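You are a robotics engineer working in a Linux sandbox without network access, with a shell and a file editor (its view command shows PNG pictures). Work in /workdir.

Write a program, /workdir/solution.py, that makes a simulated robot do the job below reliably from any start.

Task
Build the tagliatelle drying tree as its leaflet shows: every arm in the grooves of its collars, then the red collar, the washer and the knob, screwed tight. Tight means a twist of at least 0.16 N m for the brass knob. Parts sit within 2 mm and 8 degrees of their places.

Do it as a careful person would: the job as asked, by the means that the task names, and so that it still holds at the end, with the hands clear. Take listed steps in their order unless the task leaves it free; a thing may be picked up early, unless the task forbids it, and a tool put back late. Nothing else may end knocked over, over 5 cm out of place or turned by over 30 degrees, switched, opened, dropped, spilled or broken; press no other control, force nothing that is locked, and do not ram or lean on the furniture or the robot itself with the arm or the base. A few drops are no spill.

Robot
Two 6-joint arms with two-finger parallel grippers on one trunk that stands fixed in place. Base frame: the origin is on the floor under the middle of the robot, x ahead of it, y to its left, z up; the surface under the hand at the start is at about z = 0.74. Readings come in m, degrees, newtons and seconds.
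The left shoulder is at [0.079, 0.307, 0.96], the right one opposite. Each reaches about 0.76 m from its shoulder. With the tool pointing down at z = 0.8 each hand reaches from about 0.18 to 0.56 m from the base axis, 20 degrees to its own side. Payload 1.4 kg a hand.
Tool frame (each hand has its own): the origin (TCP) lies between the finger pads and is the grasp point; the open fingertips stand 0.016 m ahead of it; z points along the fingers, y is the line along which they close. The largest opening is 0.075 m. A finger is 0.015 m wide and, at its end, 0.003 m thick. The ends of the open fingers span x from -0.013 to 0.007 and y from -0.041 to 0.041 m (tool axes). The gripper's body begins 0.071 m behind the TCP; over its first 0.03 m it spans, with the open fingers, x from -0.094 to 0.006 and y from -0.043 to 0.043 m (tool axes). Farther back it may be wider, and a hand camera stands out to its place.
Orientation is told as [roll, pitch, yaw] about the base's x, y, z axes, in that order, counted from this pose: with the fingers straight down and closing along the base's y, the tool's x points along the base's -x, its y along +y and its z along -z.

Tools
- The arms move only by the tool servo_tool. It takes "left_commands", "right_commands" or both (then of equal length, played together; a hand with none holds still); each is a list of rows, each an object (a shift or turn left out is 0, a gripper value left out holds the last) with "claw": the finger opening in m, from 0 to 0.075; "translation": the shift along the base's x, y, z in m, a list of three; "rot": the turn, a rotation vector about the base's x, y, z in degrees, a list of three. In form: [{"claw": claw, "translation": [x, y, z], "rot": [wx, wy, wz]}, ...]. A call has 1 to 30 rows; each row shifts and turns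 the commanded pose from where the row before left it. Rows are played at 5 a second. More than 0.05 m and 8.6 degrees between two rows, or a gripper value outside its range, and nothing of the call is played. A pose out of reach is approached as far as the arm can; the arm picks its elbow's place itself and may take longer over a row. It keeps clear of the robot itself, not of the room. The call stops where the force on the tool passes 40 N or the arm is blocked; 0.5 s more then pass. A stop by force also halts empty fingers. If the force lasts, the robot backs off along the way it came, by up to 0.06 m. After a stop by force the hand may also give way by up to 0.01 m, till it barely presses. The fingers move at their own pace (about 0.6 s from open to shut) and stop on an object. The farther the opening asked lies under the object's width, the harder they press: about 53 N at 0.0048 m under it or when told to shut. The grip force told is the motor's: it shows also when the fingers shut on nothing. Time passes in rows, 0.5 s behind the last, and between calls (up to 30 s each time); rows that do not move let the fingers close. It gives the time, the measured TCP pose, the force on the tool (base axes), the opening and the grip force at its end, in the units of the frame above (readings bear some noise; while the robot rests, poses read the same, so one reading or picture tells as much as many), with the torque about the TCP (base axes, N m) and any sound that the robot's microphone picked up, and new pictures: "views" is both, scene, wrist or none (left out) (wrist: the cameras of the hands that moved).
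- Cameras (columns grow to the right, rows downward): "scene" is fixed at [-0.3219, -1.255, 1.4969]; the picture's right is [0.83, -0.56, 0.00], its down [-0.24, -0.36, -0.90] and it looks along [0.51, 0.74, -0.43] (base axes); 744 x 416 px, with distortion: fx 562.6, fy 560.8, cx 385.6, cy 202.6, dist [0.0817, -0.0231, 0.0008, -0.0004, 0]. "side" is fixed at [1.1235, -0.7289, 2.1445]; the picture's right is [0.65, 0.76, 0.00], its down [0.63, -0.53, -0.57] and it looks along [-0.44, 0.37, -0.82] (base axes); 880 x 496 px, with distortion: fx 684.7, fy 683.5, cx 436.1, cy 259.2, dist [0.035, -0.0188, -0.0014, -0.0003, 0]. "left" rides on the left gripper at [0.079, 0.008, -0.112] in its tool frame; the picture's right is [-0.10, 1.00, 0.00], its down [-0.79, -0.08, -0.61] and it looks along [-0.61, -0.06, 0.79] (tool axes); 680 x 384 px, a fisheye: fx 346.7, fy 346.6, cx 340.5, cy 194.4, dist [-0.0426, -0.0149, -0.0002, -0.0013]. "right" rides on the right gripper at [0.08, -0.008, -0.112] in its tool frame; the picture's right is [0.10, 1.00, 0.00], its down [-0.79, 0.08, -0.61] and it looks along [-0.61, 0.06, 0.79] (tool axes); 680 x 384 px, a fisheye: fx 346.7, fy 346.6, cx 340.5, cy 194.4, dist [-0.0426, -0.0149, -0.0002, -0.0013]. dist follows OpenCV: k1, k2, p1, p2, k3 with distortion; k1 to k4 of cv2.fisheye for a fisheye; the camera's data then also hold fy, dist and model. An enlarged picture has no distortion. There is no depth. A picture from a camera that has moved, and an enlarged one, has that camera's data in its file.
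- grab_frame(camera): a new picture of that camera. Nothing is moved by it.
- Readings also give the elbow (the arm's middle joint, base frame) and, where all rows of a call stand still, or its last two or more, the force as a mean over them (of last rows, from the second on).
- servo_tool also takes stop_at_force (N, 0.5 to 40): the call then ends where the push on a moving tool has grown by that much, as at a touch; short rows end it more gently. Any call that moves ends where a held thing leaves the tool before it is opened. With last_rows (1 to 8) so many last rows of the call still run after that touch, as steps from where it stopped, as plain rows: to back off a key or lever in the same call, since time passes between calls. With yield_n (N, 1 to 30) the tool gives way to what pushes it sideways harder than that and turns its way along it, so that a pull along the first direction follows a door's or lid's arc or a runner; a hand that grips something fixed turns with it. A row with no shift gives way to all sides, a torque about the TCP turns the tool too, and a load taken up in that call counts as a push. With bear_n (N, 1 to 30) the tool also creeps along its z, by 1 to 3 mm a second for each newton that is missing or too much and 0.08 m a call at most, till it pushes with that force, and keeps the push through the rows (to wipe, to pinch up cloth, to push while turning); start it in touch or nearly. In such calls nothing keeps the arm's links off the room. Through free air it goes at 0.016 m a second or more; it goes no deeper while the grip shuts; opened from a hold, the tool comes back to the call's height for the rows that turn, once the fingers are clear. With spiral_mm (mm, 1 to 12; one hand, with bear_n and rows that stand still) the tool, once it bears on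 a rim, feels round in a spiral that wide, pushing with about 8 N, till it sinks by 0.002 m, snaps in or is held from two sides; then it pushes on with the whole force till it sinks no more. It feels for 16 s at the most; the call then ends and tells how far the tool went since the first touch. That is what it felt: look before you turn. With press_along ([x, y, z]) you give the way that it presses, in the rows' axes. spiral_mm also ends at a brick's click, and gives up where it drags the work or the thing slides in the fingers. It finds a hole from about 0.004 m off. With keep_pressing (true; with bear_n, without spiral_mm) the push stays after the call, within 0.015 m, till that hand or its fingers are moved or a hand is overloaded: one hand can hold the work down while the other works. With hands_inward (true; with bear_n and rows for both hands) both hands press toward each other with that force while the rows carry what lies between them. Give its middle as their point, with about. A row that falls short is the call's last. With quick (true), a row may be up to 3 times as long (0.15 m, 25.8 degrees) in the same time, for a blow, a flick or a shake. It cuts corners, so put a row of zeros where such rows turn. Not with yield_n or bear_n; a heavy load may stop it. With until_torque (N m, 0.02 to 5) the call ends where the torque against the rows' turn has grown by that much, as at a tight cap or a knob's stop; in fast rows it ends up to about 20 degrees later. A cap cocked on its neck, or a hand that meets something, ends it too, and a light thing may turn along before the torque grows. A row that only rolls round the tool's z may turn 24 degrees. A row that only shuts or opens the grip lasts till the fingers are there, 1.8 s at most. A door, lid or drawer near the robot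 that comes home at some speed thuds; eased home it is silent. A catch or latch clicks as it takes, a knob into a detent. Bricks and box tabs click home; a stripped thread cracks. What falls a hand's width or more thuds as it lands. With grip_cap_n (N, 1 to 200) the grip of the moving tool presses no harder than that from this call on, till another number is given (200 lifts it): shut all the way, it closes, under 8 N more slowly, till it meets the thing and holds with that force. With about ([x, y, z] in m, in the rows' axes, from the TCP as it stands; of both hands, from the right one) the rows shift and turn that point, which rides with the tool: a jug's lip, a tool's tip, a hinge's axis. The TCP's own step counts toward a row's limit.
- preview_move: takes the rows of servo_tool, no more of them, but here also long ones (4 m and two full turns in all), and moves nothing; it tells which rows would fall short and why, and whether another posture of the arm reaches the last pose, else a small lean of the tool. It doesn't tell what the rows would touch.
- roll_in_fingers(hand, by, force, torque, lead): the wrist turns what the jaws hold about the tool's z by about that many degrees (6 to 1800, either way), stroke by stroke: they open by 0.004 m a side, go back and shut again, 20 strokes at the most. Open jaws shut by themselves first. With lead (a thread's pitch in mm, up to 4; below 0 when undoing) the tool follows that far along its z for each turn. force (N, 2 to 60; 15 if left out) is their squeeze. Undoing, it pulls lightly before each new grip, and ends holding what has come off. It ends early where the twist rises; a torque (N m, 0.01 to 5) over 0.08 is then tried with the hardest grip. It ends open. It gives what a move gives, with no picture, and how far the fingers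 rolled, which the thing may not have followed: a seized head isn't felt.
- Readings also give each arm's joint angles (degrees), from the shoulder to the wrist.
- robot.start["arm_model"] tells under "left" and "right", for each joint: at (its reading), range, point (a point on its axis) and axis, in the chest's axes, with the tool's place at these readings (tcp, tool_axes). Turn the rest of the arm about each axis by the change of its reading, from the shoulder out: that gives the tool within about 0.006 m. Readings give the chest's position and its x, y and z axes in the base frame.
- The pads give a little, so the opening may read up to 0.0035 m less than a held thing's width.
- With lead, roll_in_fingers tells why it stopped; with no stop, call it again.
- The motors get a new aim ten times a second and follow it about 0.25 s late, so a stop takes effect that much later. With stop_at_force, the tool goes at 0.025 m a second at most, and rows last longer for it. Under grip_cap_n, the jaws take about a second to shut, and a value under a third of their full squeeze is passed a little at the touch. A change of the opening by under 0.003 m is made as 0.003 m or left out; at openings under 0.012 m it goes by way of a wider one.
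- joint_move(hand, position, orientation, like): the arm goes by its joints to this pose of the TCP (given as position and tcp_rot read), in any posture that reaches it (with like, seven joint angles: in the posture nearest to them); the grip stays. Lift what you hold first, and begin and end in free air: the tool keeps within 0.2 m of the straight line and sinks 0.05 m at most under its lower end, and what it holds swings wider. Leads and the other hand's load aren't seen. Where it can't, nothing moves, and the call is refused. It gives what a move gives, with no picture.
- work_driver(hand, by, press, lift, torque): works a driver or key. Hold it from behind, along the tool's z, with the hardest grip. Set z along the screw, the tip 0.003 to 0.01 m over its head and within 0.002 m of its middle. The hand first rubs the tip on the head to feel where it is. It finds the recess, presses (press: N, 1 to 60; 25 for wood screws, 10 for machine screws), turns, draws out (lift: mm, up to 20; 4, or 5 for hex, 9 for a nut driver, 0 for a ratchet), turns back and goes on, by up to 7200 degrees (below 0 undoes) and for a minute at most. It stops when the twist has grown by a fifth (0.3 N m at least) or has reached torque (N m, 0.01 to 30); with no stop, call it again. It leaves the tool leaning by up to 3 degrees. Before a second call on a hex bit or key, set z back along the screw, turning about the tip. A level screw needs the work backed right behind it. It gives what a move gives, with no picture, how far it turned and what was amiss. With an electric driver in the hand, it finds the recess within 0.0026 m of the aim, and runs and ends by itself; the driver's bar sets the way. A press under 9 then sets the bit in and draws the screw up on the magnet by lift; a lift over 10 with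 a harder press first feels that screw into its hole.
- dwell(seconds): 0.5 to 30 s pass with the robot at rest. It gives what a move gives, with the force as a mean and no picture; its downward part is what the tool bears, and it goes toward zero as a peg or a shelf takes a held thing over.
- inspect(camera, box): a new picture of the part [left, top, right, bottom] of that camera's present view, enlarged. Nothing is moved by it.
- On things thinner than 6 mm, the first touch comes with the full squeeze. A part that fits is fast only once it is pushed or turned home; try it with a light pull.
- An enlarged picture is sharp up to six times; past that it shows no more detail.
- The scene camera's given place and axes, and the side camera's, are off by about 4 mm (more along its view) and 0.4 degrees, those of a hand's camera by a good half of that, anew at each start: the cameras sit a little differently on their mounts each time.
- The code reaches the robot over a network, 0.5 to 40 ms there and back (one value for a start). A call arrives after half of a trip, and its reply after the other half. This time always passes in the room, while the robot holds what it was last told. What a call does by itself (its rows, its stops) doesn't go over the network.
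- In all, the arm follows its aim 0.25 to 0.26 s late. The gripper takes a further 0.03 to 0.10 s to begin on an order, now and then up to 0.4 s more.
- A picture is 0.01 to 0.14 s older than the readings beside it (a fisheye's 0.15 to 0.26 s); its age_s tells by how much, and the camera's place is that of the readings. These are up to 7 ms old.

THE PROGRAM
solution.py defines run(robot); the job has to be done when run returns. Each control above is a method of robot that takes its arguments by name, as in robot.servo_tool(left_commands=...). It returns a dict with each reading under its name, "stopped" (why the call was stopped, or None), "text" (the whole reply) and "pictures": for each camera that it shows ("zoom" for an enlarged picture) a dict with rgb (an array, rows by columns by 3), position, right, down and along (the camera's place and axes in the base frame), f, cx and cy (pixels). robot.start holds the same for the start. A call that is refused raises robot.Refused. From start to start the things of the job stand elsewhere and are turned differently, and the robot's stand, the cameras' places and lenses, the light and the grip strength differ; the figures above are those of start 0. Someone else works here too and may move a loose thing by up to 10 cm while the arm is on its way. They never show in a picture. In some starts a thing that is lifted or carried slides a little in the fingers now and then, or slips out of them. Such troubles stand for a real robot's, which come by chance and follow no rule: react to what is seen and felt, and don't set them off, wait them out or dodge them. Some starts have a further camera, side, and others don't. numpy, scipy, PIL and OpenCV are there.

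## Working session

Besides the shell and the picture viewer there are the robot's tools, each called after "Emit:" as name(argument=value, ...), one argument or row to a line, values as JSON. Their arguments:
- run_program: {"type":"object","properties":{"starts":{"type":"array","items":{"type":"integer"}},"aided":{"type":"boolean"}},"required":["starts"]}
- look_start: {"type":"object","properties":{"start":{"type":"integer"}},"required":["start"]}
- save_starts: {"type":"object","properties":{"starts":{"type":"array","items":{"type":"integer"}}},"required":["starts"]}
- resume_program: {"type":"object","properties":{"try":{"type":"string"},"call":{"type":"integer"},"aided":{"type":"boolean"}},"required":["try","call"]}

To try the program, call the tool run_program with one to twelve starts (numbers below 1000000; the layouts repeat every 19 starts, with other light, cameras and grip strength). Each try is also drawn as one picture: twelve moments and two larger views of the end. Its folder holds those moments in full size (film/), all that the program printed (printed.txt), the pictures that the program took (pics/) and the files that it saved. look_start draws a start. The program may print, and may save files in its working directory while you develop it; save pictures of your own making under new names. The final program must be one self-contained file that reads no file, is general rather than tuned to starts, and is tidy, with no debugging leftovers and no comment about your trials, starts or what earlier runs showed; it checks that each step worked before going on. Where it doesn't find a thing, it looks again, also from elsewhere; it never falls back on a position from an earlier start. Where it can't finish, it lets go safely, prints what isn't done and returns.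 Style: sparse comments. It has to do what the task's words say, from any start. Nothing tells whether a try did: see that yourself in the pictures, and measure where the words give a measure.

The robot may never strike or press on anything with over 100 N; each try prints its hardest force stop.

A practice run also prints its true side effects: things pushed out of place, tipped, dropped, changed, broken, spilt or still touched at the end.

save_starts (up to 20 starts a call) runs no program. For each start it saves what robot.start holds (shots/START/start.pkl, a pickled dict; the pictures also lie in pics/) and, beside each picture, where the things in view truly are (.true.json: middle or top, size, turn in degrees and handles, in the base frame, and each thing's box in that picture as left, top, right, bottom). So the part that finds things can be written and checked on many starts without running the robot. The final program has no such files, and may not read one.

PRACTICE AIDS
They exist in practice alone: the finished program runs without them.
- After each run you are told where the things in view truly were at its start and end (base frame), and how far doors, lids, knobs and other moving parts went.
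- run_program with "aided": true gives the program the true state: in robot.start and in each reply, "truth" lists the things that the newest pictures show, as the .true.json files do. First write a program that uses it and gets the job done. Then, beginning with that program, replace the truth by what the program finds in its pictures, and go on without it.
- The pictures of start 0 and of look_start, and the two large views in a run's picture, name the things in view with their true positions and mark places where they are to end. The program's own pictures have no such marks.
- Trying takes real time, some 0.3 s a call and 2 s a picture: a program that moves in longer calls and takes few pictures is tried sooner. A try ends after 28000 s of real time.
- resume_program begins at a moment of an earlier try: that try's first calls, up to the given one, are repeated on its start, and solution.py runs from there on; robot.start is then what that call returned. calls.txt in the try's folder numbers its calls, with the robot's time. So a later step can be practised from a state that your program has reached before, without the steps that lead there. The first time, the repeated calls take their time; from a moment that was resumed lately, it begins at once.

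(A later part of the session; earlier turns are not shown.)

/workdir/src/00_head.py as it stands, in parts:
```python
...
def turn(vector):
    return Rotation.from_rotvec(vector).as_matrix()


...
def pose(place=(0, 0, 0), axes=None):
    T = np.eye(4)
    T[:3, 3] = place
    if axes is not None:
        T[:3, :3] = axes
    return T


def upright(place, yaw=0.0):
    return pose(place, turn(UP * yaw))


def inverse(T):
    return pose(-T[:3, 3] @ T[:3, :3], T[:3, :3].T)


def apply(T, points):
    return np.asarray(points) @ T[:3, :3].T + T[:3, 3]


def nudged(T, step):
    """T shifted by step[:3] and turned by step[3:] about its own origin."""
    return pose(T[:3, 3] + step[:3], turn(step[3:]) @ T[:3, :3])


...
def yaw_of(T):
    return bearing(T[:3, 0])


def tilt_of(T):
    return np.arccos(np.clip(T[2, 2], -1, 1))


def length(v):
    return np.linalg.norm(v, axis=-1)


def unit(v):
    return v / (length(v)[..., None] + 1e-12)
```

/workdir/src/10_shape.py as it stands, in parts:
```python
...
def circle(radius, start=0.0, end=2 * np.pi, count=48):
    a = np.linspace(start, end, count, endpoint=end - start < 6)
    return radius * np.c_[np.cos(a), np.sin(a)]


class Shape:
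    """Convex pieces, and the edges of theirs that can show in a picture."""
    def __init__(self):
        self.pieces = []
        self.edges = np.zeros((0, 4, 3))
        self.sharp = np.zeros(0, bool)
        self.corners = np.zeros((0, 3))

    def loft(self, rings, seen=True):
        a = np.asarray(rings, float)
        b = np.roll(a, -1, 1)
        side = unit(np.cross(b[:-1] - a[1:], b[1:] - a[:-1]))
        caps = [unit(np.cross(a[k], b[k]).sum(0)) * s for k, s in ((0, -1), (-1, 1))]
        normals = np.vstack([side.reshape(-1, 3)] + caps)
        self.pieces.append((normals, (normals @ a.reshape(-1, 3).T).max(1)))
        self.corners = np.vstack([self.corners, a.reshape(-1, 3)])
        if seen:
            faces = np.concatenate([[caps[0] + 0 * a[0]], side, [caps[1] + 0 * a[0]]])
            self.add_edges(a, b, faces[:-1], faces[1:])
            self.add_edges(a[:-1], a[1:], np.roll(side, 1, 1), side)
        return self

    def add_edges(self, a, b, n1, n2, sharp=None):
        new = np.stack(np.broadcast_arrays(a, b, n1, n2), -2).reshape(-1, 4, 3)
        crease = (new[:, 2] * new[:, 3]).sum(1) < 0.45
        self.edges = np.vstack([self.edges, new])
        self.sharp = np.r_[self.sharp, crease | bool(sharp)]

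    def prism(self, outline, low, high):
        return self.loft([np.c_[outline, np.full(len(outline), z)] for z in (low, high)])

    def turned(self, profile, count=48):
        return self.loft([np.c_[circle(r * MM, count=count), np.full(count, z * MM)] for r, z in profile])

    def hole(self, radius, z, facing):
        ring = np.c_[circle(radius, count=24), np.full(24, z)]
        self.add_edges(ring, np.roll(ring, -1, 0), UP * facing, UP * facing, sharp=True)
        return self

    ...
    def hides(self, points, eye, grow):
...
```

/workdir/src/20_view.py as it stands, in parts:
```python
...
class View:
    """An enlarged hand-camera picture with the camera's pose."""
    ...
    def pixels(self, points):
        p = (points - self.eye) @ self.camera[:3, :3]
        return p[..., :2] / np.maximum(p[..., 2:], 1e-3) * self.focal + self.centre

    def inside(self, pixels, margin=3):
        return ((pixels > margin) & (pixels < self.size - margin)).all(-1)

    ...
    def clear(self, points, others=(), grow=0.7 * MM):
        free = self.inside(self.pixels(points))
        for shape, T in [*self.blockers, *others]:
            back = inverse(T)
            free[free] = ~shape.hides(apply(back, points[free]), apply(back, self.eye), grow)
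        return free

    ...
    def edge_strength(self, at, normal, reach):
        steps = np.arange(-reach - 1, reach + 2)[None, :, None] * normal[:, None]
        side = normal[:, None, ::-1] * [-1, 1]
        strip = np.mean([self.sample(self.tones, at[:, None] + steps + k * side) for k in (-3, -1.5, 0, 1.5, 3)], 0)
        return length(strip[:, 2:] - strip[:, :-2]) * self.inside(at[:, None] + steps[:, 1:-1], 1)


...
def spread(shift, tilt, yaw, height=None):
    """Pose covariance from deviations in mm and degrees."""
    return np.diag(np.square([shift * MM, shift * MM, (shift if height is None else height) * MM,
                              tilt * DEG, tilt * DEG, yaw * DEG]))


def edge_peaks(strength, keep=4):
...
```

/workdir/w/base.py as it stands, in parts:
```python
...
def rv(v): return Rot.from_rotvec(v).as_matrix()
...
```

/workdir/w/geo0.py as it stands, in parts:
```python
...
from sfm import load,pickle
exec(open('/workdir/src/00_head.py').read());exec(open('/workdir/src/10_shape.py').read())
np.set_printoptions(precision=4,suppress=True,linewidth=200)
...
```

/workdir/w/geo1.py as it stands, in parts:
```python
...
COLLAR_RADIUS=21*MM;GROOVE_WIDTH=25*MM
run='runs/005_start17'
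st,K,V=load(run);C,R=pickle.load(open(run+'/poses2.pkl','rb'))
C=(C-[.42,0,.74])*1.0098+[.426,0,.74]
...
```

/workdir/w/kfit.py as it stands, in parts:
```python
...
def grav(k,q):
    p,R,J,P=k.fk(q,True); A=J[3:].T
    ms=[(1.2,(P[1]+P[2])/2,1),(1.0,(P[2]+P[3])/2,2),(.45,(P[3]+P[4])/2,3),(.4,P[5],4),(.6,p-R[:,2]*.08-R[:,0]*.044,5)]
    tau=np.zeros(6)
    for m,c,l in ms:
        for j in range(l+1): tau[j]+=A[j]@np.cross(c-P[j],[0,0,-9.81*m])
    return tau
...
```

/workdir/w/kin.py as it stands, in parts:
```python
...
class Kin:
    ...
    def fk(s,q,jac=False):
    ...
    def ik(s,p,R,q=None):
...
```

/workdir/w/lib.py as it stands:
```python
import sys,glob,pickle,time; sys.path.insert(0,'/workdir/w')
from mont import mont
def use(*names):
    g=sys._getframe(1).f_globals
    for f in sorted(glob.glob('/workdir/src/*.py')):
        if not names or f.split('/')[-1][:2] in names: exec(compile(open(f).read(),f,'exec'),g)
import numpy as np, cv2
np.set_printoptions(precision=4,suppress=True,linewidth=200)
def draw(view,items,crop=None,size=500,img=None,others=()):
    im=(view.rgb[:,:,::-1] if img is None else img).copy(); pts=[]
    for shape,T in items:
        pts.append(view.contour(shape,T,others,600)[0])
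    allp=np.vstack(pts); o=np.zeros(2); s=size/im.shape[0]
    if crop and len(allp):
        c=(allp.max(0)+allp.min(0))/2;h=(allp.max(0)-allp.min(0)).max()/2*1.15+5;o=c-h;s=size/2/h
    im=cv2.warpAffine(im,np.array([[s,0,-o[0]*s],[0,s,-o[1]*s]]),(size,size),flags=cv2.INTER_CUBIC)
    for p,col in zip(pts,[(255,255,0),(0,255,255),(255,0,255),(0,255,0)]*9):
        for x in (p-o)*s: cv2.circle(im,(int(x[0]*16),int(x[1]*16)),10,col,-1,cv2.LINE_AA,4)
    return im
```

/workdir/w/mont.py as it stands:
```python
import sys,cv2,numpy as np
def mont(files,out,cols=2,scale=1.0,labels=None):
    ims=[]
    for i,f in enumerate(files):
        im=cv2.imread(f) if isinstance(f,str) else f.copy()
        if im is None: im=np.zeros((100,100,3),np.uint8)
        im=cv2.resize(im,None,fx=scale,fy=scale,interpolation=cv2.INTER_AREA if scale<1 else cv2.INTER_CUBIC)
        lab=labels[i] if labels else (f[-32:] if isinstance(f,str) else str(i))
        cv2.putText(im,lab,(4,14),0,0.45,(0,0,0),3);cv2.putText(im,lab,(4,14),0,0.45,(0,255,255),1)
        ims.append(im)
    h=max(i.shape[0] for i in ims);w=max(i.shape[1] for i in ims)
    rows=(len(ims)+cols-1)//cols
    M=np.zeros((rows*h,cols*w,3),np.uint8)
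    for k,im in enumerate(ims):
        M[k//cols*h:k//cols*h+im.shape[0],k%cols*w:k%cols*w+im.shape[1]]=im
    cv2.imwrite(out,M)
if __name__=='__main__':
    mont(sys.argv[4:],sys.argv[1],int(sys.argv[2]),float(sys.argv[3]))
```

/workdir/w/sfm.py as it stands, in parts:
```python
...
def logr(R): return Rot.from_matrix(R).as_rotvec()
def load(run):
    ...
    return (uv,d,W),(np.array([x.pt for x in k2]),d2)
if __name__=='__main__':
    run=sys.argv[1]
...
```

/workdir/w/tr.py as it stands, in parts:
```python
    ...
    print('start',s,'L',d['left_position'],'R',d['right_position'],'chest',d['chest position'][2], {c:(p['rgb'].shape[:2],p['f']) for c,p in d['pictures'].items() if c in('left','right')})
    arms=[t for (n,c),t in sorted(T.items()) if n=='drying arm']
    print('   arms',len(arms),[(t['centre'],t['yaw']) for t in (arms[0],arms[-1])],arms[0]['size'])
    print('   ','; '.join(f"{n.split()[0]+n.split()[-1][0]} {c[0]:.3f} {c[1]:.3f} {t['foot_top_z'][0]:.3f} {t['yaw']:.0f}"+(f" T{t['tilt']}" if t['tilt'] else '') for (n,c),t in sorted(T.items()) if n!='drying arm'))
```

View /workdir/w/m1.png

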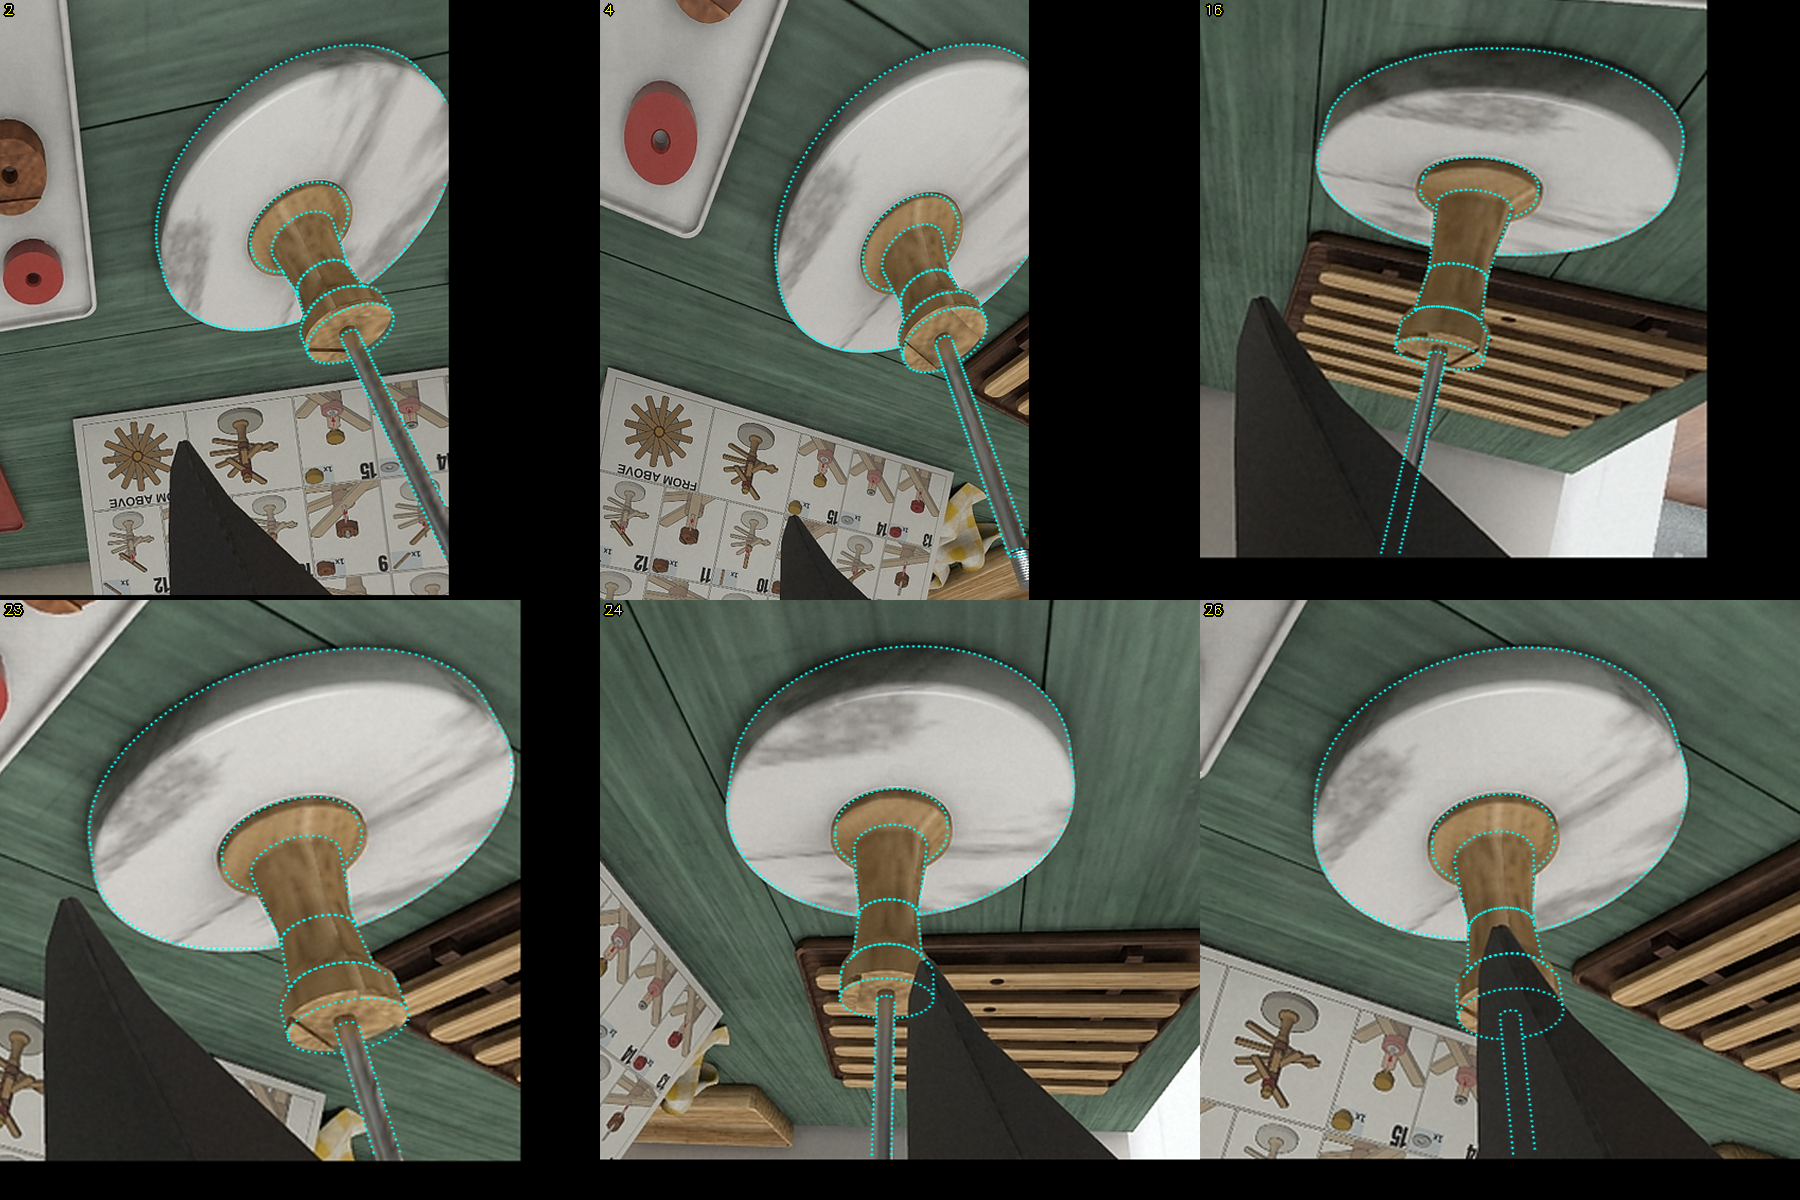

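```bash
cd /workdir; python3 - <<'E'
s=open('src/10_shape.py').read()
old=s[s.index("    def loft"):s.index("    def add_edges")]
new='''    def loft(self, rings):
        a = np.asarray(rings, float)
        b = np.roll(a, -1, 1)
        side = unit(np.cross(b[:-1] - a[1:], b[1:] - a[:-1]))
        for k, faces in enumerate(side):
            normals = np.vstack([faces, UP, -UP])
            self.pieces.append((normals, (normals @ a[k:k + 2].reshape(-1, 3).T).max(1)))
        faces = np.concatenate([[0 * a[0] - UP], side, [0 * a[0] + UP]])
        self.add_edges(a, b, faces[:-1], faces[1:])
        self.add_edges(a[:-1], a[1:], np.roll(side, 1, 1), side)
        return self

'''
s=s.replace(old,new).replace("        self.corners = np.zeros((0, 3))\n","")
open('src/10_shape.py','w').write(s)
E
cat > w/geofit.py <<'E'
from lib import *
use('00','10','20')
def geofit(make,p,sig,obs,nobj,Ts,view_cov=None,iters=6,objcov=None,others=None):
    """obs: list of (view,obj index). shared object pose + per-view pose slack + shape params"""
    p=np.array(p,float);p0=p.copy();Ts=list(Ts);T0=list(Ts);dv=np.zeros((len(obs),6));m=len(p)
    view_cov=spread(.15,.03,.03) if view_cov is None else view_cov
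    objcov=spread(3,.2,5,.3) if objcov is None else objcov
    for it in range(iters):
        S=make(p);dS=[(make(p+.05*e).edges-S.edges)/.05 for e in np.eye(m)]
        n=m+6*nobj+6*len(obs);H=np.zeros((n,n));g=np.zeros(n);sup=[]
        for j,(v,o) in enumerate(obs):
            T=nudged(Ts[o],dv[j]);eye=apply(inverse(T),v.eye)
            a,b,n1,n2=S.edges.transpose(1,0,2);f1,f2=((eye-a)*n1).sum(1)>0,((eye-a)*n2).sum(1)>0
            seen=length(np.cross(unit(a-eye),unit(b-eye)))*((f1!=f2)|f1&S.sharp);tot=np.cumsum(seen);at=(np.arange(700)+.5)/700*tot[-1];k=np.searchsorted(tot,at);fr=((tot[k]-at)/(seen[k]+1e-12))[:,None]
            P=b[k]+(a[k]-b[k])*fr;keep=~S.hides(P,eye,-.1*MM)&v.clear(apply(T,P),others[j] if others else ());P,k,fr=P[keep],k[keep],fr[keep]
            if len(P)<30: continue
            W=apply(T,P);px=v.pixels(W);nr=unit(v.pixels(apply(T,P+1e-5*unit(b-a)[k]))-px)[:,::-1]*[-1,1]
            sl=np.stack([((v.pixels(W+1e-6*e)-px)*nr).sum(1) for e in np.eye(3)],1)/1e-6
            J6=np.c_[sl,np.cross(W-T[:3,3],sl)];Jp=np.stack([((d[k,1]*(1-fr)+d[k,0]*fr)@T[:3,:3].T*sl).sum(1) for d in dS],1)
            width=max(1,np.median(length(sl))*.0008*.6**it)
            off,w=edge_peaks(v.edge_strength(px,nr,int(3*width)+2));like=w*np.exp(-.5*(off/width)**2);sh=like/(like.sum(1,keepdims=True)+.25)*.3/width**2
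            J=np.c_[Jp,J6,J6];ix=np.r_[:m,m+6*o+np.arange(6),m+6*nobj+6*j+np.arange(6)]
            H[np.ix_(ix,ix)]+=(J*sh.sum(1)[:,None]).T@J;g[ix]+=J.T@(sh*off).sum(1);sup.append(like.max(1).mean())
        pw=np.r_[1/np.array(sig)**2*np.ones(m),np.tile(1/np.diag(objcov),nobj),np.tile(1/np.diag(view_cov),len(obs))]
        d=np.linalg.solve(H+np.diag(pw),g-pw*np.r_[p-p0,np.ravel([gap(a,b) for a,b in zip(Ts,T0)]),dv.ravel()])*1.2
        p+=d[:m];Ts=[nudged(T,d[m+6*o:m+6*o+6]) for o,T in enumerate(Ts)];dv+=d[m+6*nobj:].reshape(-1,6)
    print('params',p.round(2),'+-',np.sqrt(np.diag(np.linalg.inv(H+np.diag(pw))))[:m].round(2),'support',np.mean(sup).round(2))
    for T in Ts: print('   ',T[:3,3].round(4),round(yaw_of(T)/DEG,1),round(tilt_of(T)/DEG,2))
    return p,Ts,dv
def collar(p,red=False):
    h,d,gw,tw,hr,R=p
    s=Shape().turned([(R,d),(R,h-(0 if red else d))]);half=np.arccos(gw/2/R)
    for (lo,hi,yaw) in [(0,d,0)]+([] if red else [(h-d,h,tw*DEG)]):
        for a in (yaw+np.pi/2,yaw-np.pi/2): s.prism(circle(R*MM,a-half,a+half,15),lo*MM,hi*MM)
    return s.hole(hr*MM,(h-(0 if red else d))*MM,1)
def foot(p):
    s=Shape().turned([(85-p[14],0),(85,p[14]),(85,p[0]-p[1]),(85-.3*p[1],p[0]-.3*p[1]),(85-p[1],p[0])],96)
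    s.turned([(p[2],p[0]),(p[2],p[3]),(p[4],p[5]),(p[6],p[7]),(p[8],p[9]),(p[12],p[10]),(p[12],p[11])])
    half=np.arccos(12.5/21)
    for a in (np.pi/2,-np.pi/2): s.prism(circle(p[12]*MM,a-half,a+half,15),p[11]*MM,(p[11]+p[15])*MM)
    s.turned([(p[13],p[11]),(p[13],256)],24)
    return s
def arm(p):
    L,W,H,r,hr=p
    o=np.vstack([circle(r*MM,a,a+np.pi/2,5)+np.array([sx*(L/2-r),sy*(W/2-r)])*MM for a,sx,sy in((0,1,1),(np.pi/2,-1,1),(np.pi,-1,-1),(-np.pi/2,1,-1))])
    return Shape().prism(o,0,H*MM).hole(hr*MM,H*MM,1)
def knob(p):
    rh,hh,R,H,f1,f2=p
    return Shape().turned([(rh,0),(rh,hh)]).turned([(R-f1,hh),(R-.3*f1,hh+.3*f1),(R,hh+f1),(R,H-f2),(R-.3*f2,H-.3*f2),(R-f2,H)])
if __name__=='__main__':
    from sfm import load
    np.set_printoptions(precision=4)
    run='runs/005_start17'
    st,K,V=load(run);C,R=pickle.load(open(run+'/poses2.pkl','rb'))
    C=(C-[.42,0,.74])*1.0098+[.426,0,.74]
    views=[View(v['img'],v['f'],v['c'],pose(c,r)) for v,c,r in zip(V,C,R)]
    def sees(v,P,far=.5): return v.inside(v.pixels(np.array(P)),20).all() and v.pixels(np.array(P))[0,1]<500 and length(v.eye-P[0])<far
    p,Ts,dv=geofit(foot,[22,3,28,28,18,35,14,75,16,100,107,120.,21,4,.5,3],2,[(v,0) for v in views if sees(v,[[.48,.004,.76]])],1,[upright([.48,.005,.74],76*DEG)],iters=10)
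    print((dv[:,:3]*1e3).round(1).T)
    tr=st['truth']
    for name,make,p0,dz,dy in(('drying arm',arm,[260,24,8,7,4.5],0,0),('grooved',collar,[22,3,25,30,4.5,21],0,-15),('red',lambda p:collar(p,True),[15,3,25,30,4.5,21],0,-15),('brass',knob,[10,9,17,23,1,1.5],0,0)):
        things=[t for t in tr if t['name'].startswith(name) and 'tray' not in t['name']];S=make(np.array(p0,float));Ts=[];obs=[]
        for o,t in enumerate(things):
            T=upright(t['centre'][:2]+[t['foot_top_z'][0]],(t['yaw']+dy)*DEG);vs=[v for v in views if sees(v,[t['centre']],.28)]
            Ts.append(pose(np.median([fit(v,S,T,spread(1.5,.1,1,.3)).T[:3,3] for v in vs],0),T[:3,:3]));obs+=[(v,o) for v in vs]
        print(name,[(t['centre'],t['yaw']) for t in things]);geofit(make,p0,1,obs,len(things),Ts,objcov=spread(3,.2,5,1))
E
python3 w/geofit.py
```

```text
params [ 28.13   7.12  30.86  27.6   19.63  34.92  13.74  70.85  16.04  97.19 106.33 120.48  21.01   3.99   2.34   0.1 ] +- [0.37 0.51 0.18 1.69 0.36 1.85 0.13 0.89 0.24 0.74 0.46 0.22 0.06 0.04 0.24 0.13] support 0.74
    [0.4797 0.0044 0.7401] 76.3 0.08
[[ 0.1  0.   0.   0.1  0.  -0.   0.1 -0.1 -0.  -0.  -0.  -0.1]
 [ 0.1  0.1  0.   0.  -0.1 -0.  -0.1  0.1 -0.  -0.1  0.1 -0. ]
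 [ 0.   0.   0.   0.   0.1 -0.   0.  -0.1 -0.   0.  -0.1  0. ]]
drying arm [([0.449, 0.421, 0.761], -6.0), ([0.444, 0.373, 0.761], -6.0), ([0.44, 0.325, 0.761], -6.0), ([0.435, 0.278, 0.761], -6.0), ([0.43, 0.23, 0.761], -6.0), ([0.426, 0.182, 0.761], -6.0)]
params [259.67  24.03   7.21   6.22   4.69] +- [0.14 0.02 0.04 0.1  0.03] support 0.92
    [0.4498 0.4213 0.7575] -5.7 0.1
    [0.4452 0.3734 0.7573] -5.7 0.17
    [0.4403 0.3257 0.7575] -5.7 0.1
    [0.4356 0.2779 0.7574] -5.7 0.06
    [0.4308 0.2301 0.7574] -5.7 0.07
    [0.426  0.1823 0.7574] -5.8 0.08
grooved [([0.467, -0.407, 0.751], 115.0), ([0.502, -0.319, 0.756], 9.0), ([0.415, -0.167, 0.756], -110.0), ([0.415, -0.235, 0.756], -15.0), ([0.415, -0.303, 0.756], -60.0)]
params [21.98  2.06 25.22 30.14  4.44 20.87] +- [0.09 0.04 0.03 0.37 0.03 0.01] support 0.74
    [ 0.4654 -0.4059  0.7396] 99.9 0.12
    [ 0.501  -0.3187  0.7443] -5.9 0.23
    [ 0.4147 -0.1665  0.744 ] -125.3 0.37
    [ 0.4144 -0.2344  0.7442] -30.0 0.22
    [ 0.4142 -0.3024  0.7442] -75.1 0.21
red [([0.487, -0.167, 0.752], -70.0)]
params [14.38  0.25 25.05 30.    4.36 20.81] +- [0.2  0.2  0.67 1.   0.08 0.04] support 0.86
    [ 0.4865 -0.1667  0.7452] -86.2 0.45
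brass [([0.343, -0.297, 0.756], -90.0)]
params [10.    8.57 16.66 22.39  0.49 -0.05] +- [1.   0.75 0.02 0.63 0.75 0.02] support 0.84
    [ 0.3422 -0.2963  0.7436] -90.1 0.19
```

```bash
cd /workdir; cat > w/kfit2.py <<'E'
from lib import *
use('00','10','20')
from geofit import arm,collar
from sfm import load,Rot,rv,logr,least_squares
exec(open('w/kfit.py').read().split('for run')[0].split('from sfm import *')[1])
np.set_printoptions(precision=2,suppress=True,linewidth=200)
for run in sys.argv[1:]:
  st,K,V=load(run);C,R=pickle.load(open(run+'/poses2.pkl','rb'))
  for rep in range(3):
    views=[View(v['img'],v['f'],v['c'],pose(c,r)) for v,c,r in zip(V,C,R)];A=[];B=[]
    for t in st['truth']:
        if t['name'] in('drying arm','grooved collar','red top collar'):
            S=arm([260,24,8,6.2,4.6]) if 'arm' in t['name'] else collar([22 if 'gro' in t['name'] else 15,2.5,25.2,30,4.5,21],'red' in t['name'])
            T=upright(t['centre'][:2]+[t['foot_top_z'][0]],(t['yaw']-15*('coll' in t['name']))*DEG)
            f=[fit(v,S,T,spread([7,2,1][rep],.1,1,1)) for v in views if v.inside(v.pixels(T[:3,3]),60) and length(v.eye-T[:3,3])<.33]
            f=[x.T[:3,3] for x in f if x.support>.6]
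            if f: A.append(np.median(f,0));B.append(T[:3,3])
    A=np.array(A);B=np.array(B);a=A[:,0]+1j*A[:,1];b=B[:,0]+1j*B[:,1];s=np.polyfit(a,b,1)
    W=turn(UP*np.angle(s[0]));C=(C-[0,0,.74])@W.T*abs(s[0])+[s[1].real,s[1].imag,.74];R=W@R
  print('fit res',np.abs(np.polyval(s,a)-b).round(4)*1e3,(A-B)[:,2]*1e3)
  pickle.dump((C,R),open(run+'/poses3.pkl','wb'))
  for h in('right','left'):
    k=K[h];idx=[i for i,v in enumerate(V) if v['h']==h]
    Q=np.array([k.ik(V[i]['tp'],V[i]['tR'],V[i]['q'])[0] for i in idx]);DQ=np.array([V[i]['dq'] for i in idx])
    G=np.array([grav(k,q) for q in Q])
    Rm=Rot.from_matrix([V[i]['tR'].T@V[i]['R'] for i in idx]).mean().as_matrix();Cm=np.mean([V[i]['tR'].T@(V[i]['C']-V[i]['tp']) for i in idx],0)
    def res(x,mask,full=False):
        y=np.zeros(37);y[mask]=x
        out=[];raw=[]
        for n,i in enumerate(idx):
            q=Q[n]+y[13:19]+y[19:25]*G[n]+y[25:31]*np.sign(DQ[n])
            p,Rt=k.fk(q)
            c=p+Rt@(Cm+y[7:10]);Rc=Rt@rv(y[10:13])@Rm
            W=rv(y[:3]);c=W@(c-k.pt[0])*(1+y[6])+k.pt[0]+y[3:6];Rc=W@Rc
            e=np.r_[C[i]-c,logr(R[i]@Rc.T)]
            out.append(np.r_[e[:3]*1e3,np.degrees(e[3:])*4]);raw.append(np.r_[(W@(p-k.pt[0])+k.pt[0]+y[3:6]-V[i]['tp'])*1e3,np.degrees(logr(R[i]@V[i]['R'].T))])
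        if full: return np.array(out),y,np.array(raw)
        return np.r_[np.ravel(out),y[7:10]/.003*.3,y[10:13]/.005*.3,y[13:]/.05*.3,y[:3]/.005*.3,y[3:6]/.01*.3]
    for name,mask in(('nobase',list(range(7,31))),('base t',[3,4,5]+list(range(7,31))),('all',list(range(31)))):
        s=least_squares(res,np.zeros(len(mask)),args=(mask,),loss='soft_l1',x_scale=.01)
        o,y,raw=res(s.x,mask,True)
        print(run,h,name,'rms mm',np.sqrt((o[:,:3]**2).mean(0)),'deg',o[:,3:].std(0)/4,'raw',raw.mean(0))
        print('    base',np.degrees(y[:3]),y[3:6]*1e3,round(y[6],4),'cam',y[7:10]*1e3,np.degrees(y[10:13]))
        print('    offs',np.degrees(y[13:19]),'grav',np.degrees(y[19:25]),'back',np.degrees(y[25:31]))
E
python3 w/kfit2.py runs/005_start17 runs/005_start5
```

```text
fit res [0.3 0.4 0.5 0.4 0.5 0.3 0.5 0.2 0.1 0.1 0.1 0.1] [-0.42 -0.4  -0.41 -0.39 -0.44 -0.55 -0.48 -0.75 -0.93 -0.83 -0.86 -0.84]
runs/005_start17 right nobase rms mm [1.46 2.24 1.09] deg [0.24 0.23 0.14] raw [ 1.2  -0.56  5.12 -1.24 -2.83  1.66]
    base [0. 0. 0.] [0. 0. 0.] 0.0 cam [ 3.91 -0.74  2.11] [ 0.23 -0.39 -0.01]
    offs [ 0.49 -3.36  4.1  -2.48  0.95 -1.64] grav [-0.    0.16 -0.44  1.06  1.55 -0.04] back [-0.03 -0.09 -0.09 -0.09 -0.12 -0.11]
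runs/005_start17 right base t rms mm [0.24 0.41 0.48] deg [0.21 0.07 0.11] raw [-0.8   0.11  2.33 -1.24 -2.83  1.66]
    base [0. 0. 0.] [-11.32   0.87   0.87] 0.0 cam [ 1.24 -2.22 -0.49] [ 0.09 -0.15  0.02]
    offs [ 0.36 -0.26 -0.16 -2.59  1.03 -1.78] grav [-0.    0.03  0.03  0.3   0.42  0.02] back [-0.09 -0.05 -0.04 -0.03 -0.12 -0.08]
runs/005_start17 right all rms mm [0.23 0.43 0.21] deg [0.05 0.06 0.1 ] raw [-0.16  0.09  2.85 -1.24 -2.83  1.66]
    base [ 0.27 -1.07  0.  ] [-9.83  1.37  0.71] -0.0014 cam [ 1.37 -2.2  -0.28] [ 0.06 -0.05  0.02]
    offs [ 0.37  0.71  0.03 -2.64  1.17 -1.81] grav [ 0.    0.03  0.01  0.32  0.92 -0.01] back [-0.1  -0.03 -0.03 -0.04 -0.09 -0.07]
runs/005_start17 left nobase rms mm [0.39 0.73 0.44] deg [0.21 0.07 0.06] raw [-0.66 -0.25  2.53 -0.79 -0.99 -0.62]
    base [0. 0. 0.] [0. 0. 0.] 0.0 cam [ 3.03  0.75 -0.7 ] [-0.32 -0.31 -0.  ]
    offs [-0.47 -1.08  1.33 -0.66 -1.39 -0.85] grav [ 0.    0.05 -0.16  0.56  0.2   0.04] back [-0.09 -0.05 -0.05 -0.   -0.1  -0.06]
runs/005_start17 left base t rms mm [0.17 0.44 0.33] deg [0.2  0.05 0.06] raw [-1.62 -0.24  1.36 -0.79 -0.99 -0.62]
    base [0. 0. 0.] [-3.14  0.63 -1.56] 0.0 cam [ 1.63  1.05 -1.42] [-0.37 -0.25 -0.01]
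    offs [-0.4  -0.5   0.25 -0.39 -1.39 -0.79] grav [ 0.    0.03 -0.07  0.36 -0.02  0.05] back [-0.11 -0.05 -0.01 -0.01 -0.1  -0.06]
runs/005_start17 left all rms mm [0.13 0.25 0.18] deg [0.03 0.04 0.06] raw [-1.45 -0.23  1.45 -0.79 -0.99 -0.62]
    base [ 0.12 -1.12  0.  ] [-1.89  0.86 -2.22] -0.0002 cam [ 1.49  1.1  -1.56] [-0.31 -0.12 -0.01]
    offs [-0.45  0.32  0.32 -0.48 -1.59 -0.76] grav [ 0.    0.04 -0.06  0.35  0.52 -0.  ] back [-0.12 -0.04 -0.   -0.   -0.1  -0.05]
fit res [0.1 0.2 0.4 0.4 0.1 0.3 0.1 0.1 0.1 0.1] [ 0.22  0.26  0.51  0.47  0.4   0.1  -1.2  -0.97 -1.02 -0.93]
runs/005_start5 right nobase rms mm [2.4  5.11 1.93] deg [0.26 0.44 0.16] raw [ -7.09  -2.85 -14.72  -2.38   5.17  -0.24]
    base [0. 0. 0.] [0. 0. 0.] 0.0 cam [-10.89  -2.7   -1.32] [-0.09  0.06  0.06]
    offs [ 0.47  5.88 -9.04  4.64  1.75  0.28] grav [ 0.   -0.25  1.28 -1.16 -1.07  0.01] back [-0.19 -0.01  0.06  0.13 -0.2  -0.03]
runs/005_start5 right base t rms mm [0.49 0.5  0.66] deg [0.23 0.14 0.11] raw [-0.27 -3.5  -6.18 -2.38  5.17 -0.24]
    base [0. 0. 0.] [22.94  4.19 -4.21] 0.0 cam [-3.44  1.42  6.07] [-0.   -0.17 -0.02]
    offs [ 0.15 -0.28 -0.11  5.52  1.61  0.04] grav [0.   0.01 0.06 0.56 0.32 0.  ] back [-0.12 -0.1  -0.05 -0.03 -0.17 -0.09]
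runs/005_start5 right all rms mm [0.4  0.41 0.5 ] deg [0.06 0.11 0.09] raw [ 2.31 -2.97 -5.72 -2.38  5.17 -0.24]
    base [-0.13 -1.12  0.  ] [25.7   3.39 -3.64] -0.0073 cam [-2.9   1.18  5.47] [-0.04 -0.05 -0.02]
    offs [0.21 0.7  0.72 5.3  1.3  0.17] grav [-0.    0.04 -0.11  0.67  0.86 -0.01] back [-0.13 -0.09  0.   -0.   -0.12 -0.09]
runs/005_start5 left nobase rms mm [1.52 2.79 0.94] deg [0.13 0.19 0.09] raw [ 3.58  0.63  3.62  2.13 -3.27  0.55]
    base [0. 0. 0.] [0. 0. 0.] 0.0 cam [ 2.55 -0.67 -5.01] [-0.18 -0.43  0.01]
    offs [ 1.01 -2.58  5.3  -3.66  2.73  0.5 ] grav [ 0.    0.1  -0.63  0.92  0.31  0.03] back [-0.11  0.   -0.15 -0.11 -0.16 -0.12]
runs/005_start5 left base t rms mm [0.21 0.4  0.28] deg [0.11 0.06 0.09] raw [-0.83 -1.74  4.69  2.13 -3.27  0.55]
    base [0. 0. 0.] [-13.62  -5.9    2.6 ] 0.0 cam [ 0.13  2.97 -2.51] [ 0.04 -0.33 -0.05]
    offs [ 0.45  0.03  0.25 -3.35  2.69 -0.05] grav [ 0.    0.02 -0.06  0.36  0.06  0.01] back [-0.1  -0.03 -0.02 -0.01 -0.15 -0.1 ]
runs/005_start5 left all rms mm [0.2  0.34 0.24] deg [0.05 0.06 0.09] raw [-0.16 -1.76  4.99  2.13 -3.27  0.55]
    base [ 0.06 -0.56 -0.  ] [-12.64  -5.81   2.55] -0.0016 cam [ 0.24  3.   -2.58] [ 0.08 -0.25 -0.06]
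    offs [ 0.42  0.47  0.3  -3.41  2.58 -0.03] grav [ 0.    0.03 -0.07  0.35  0.31  0.  ] back [-0.11 -0.03 -0.01 -0.   -0.14 -0.09]
```

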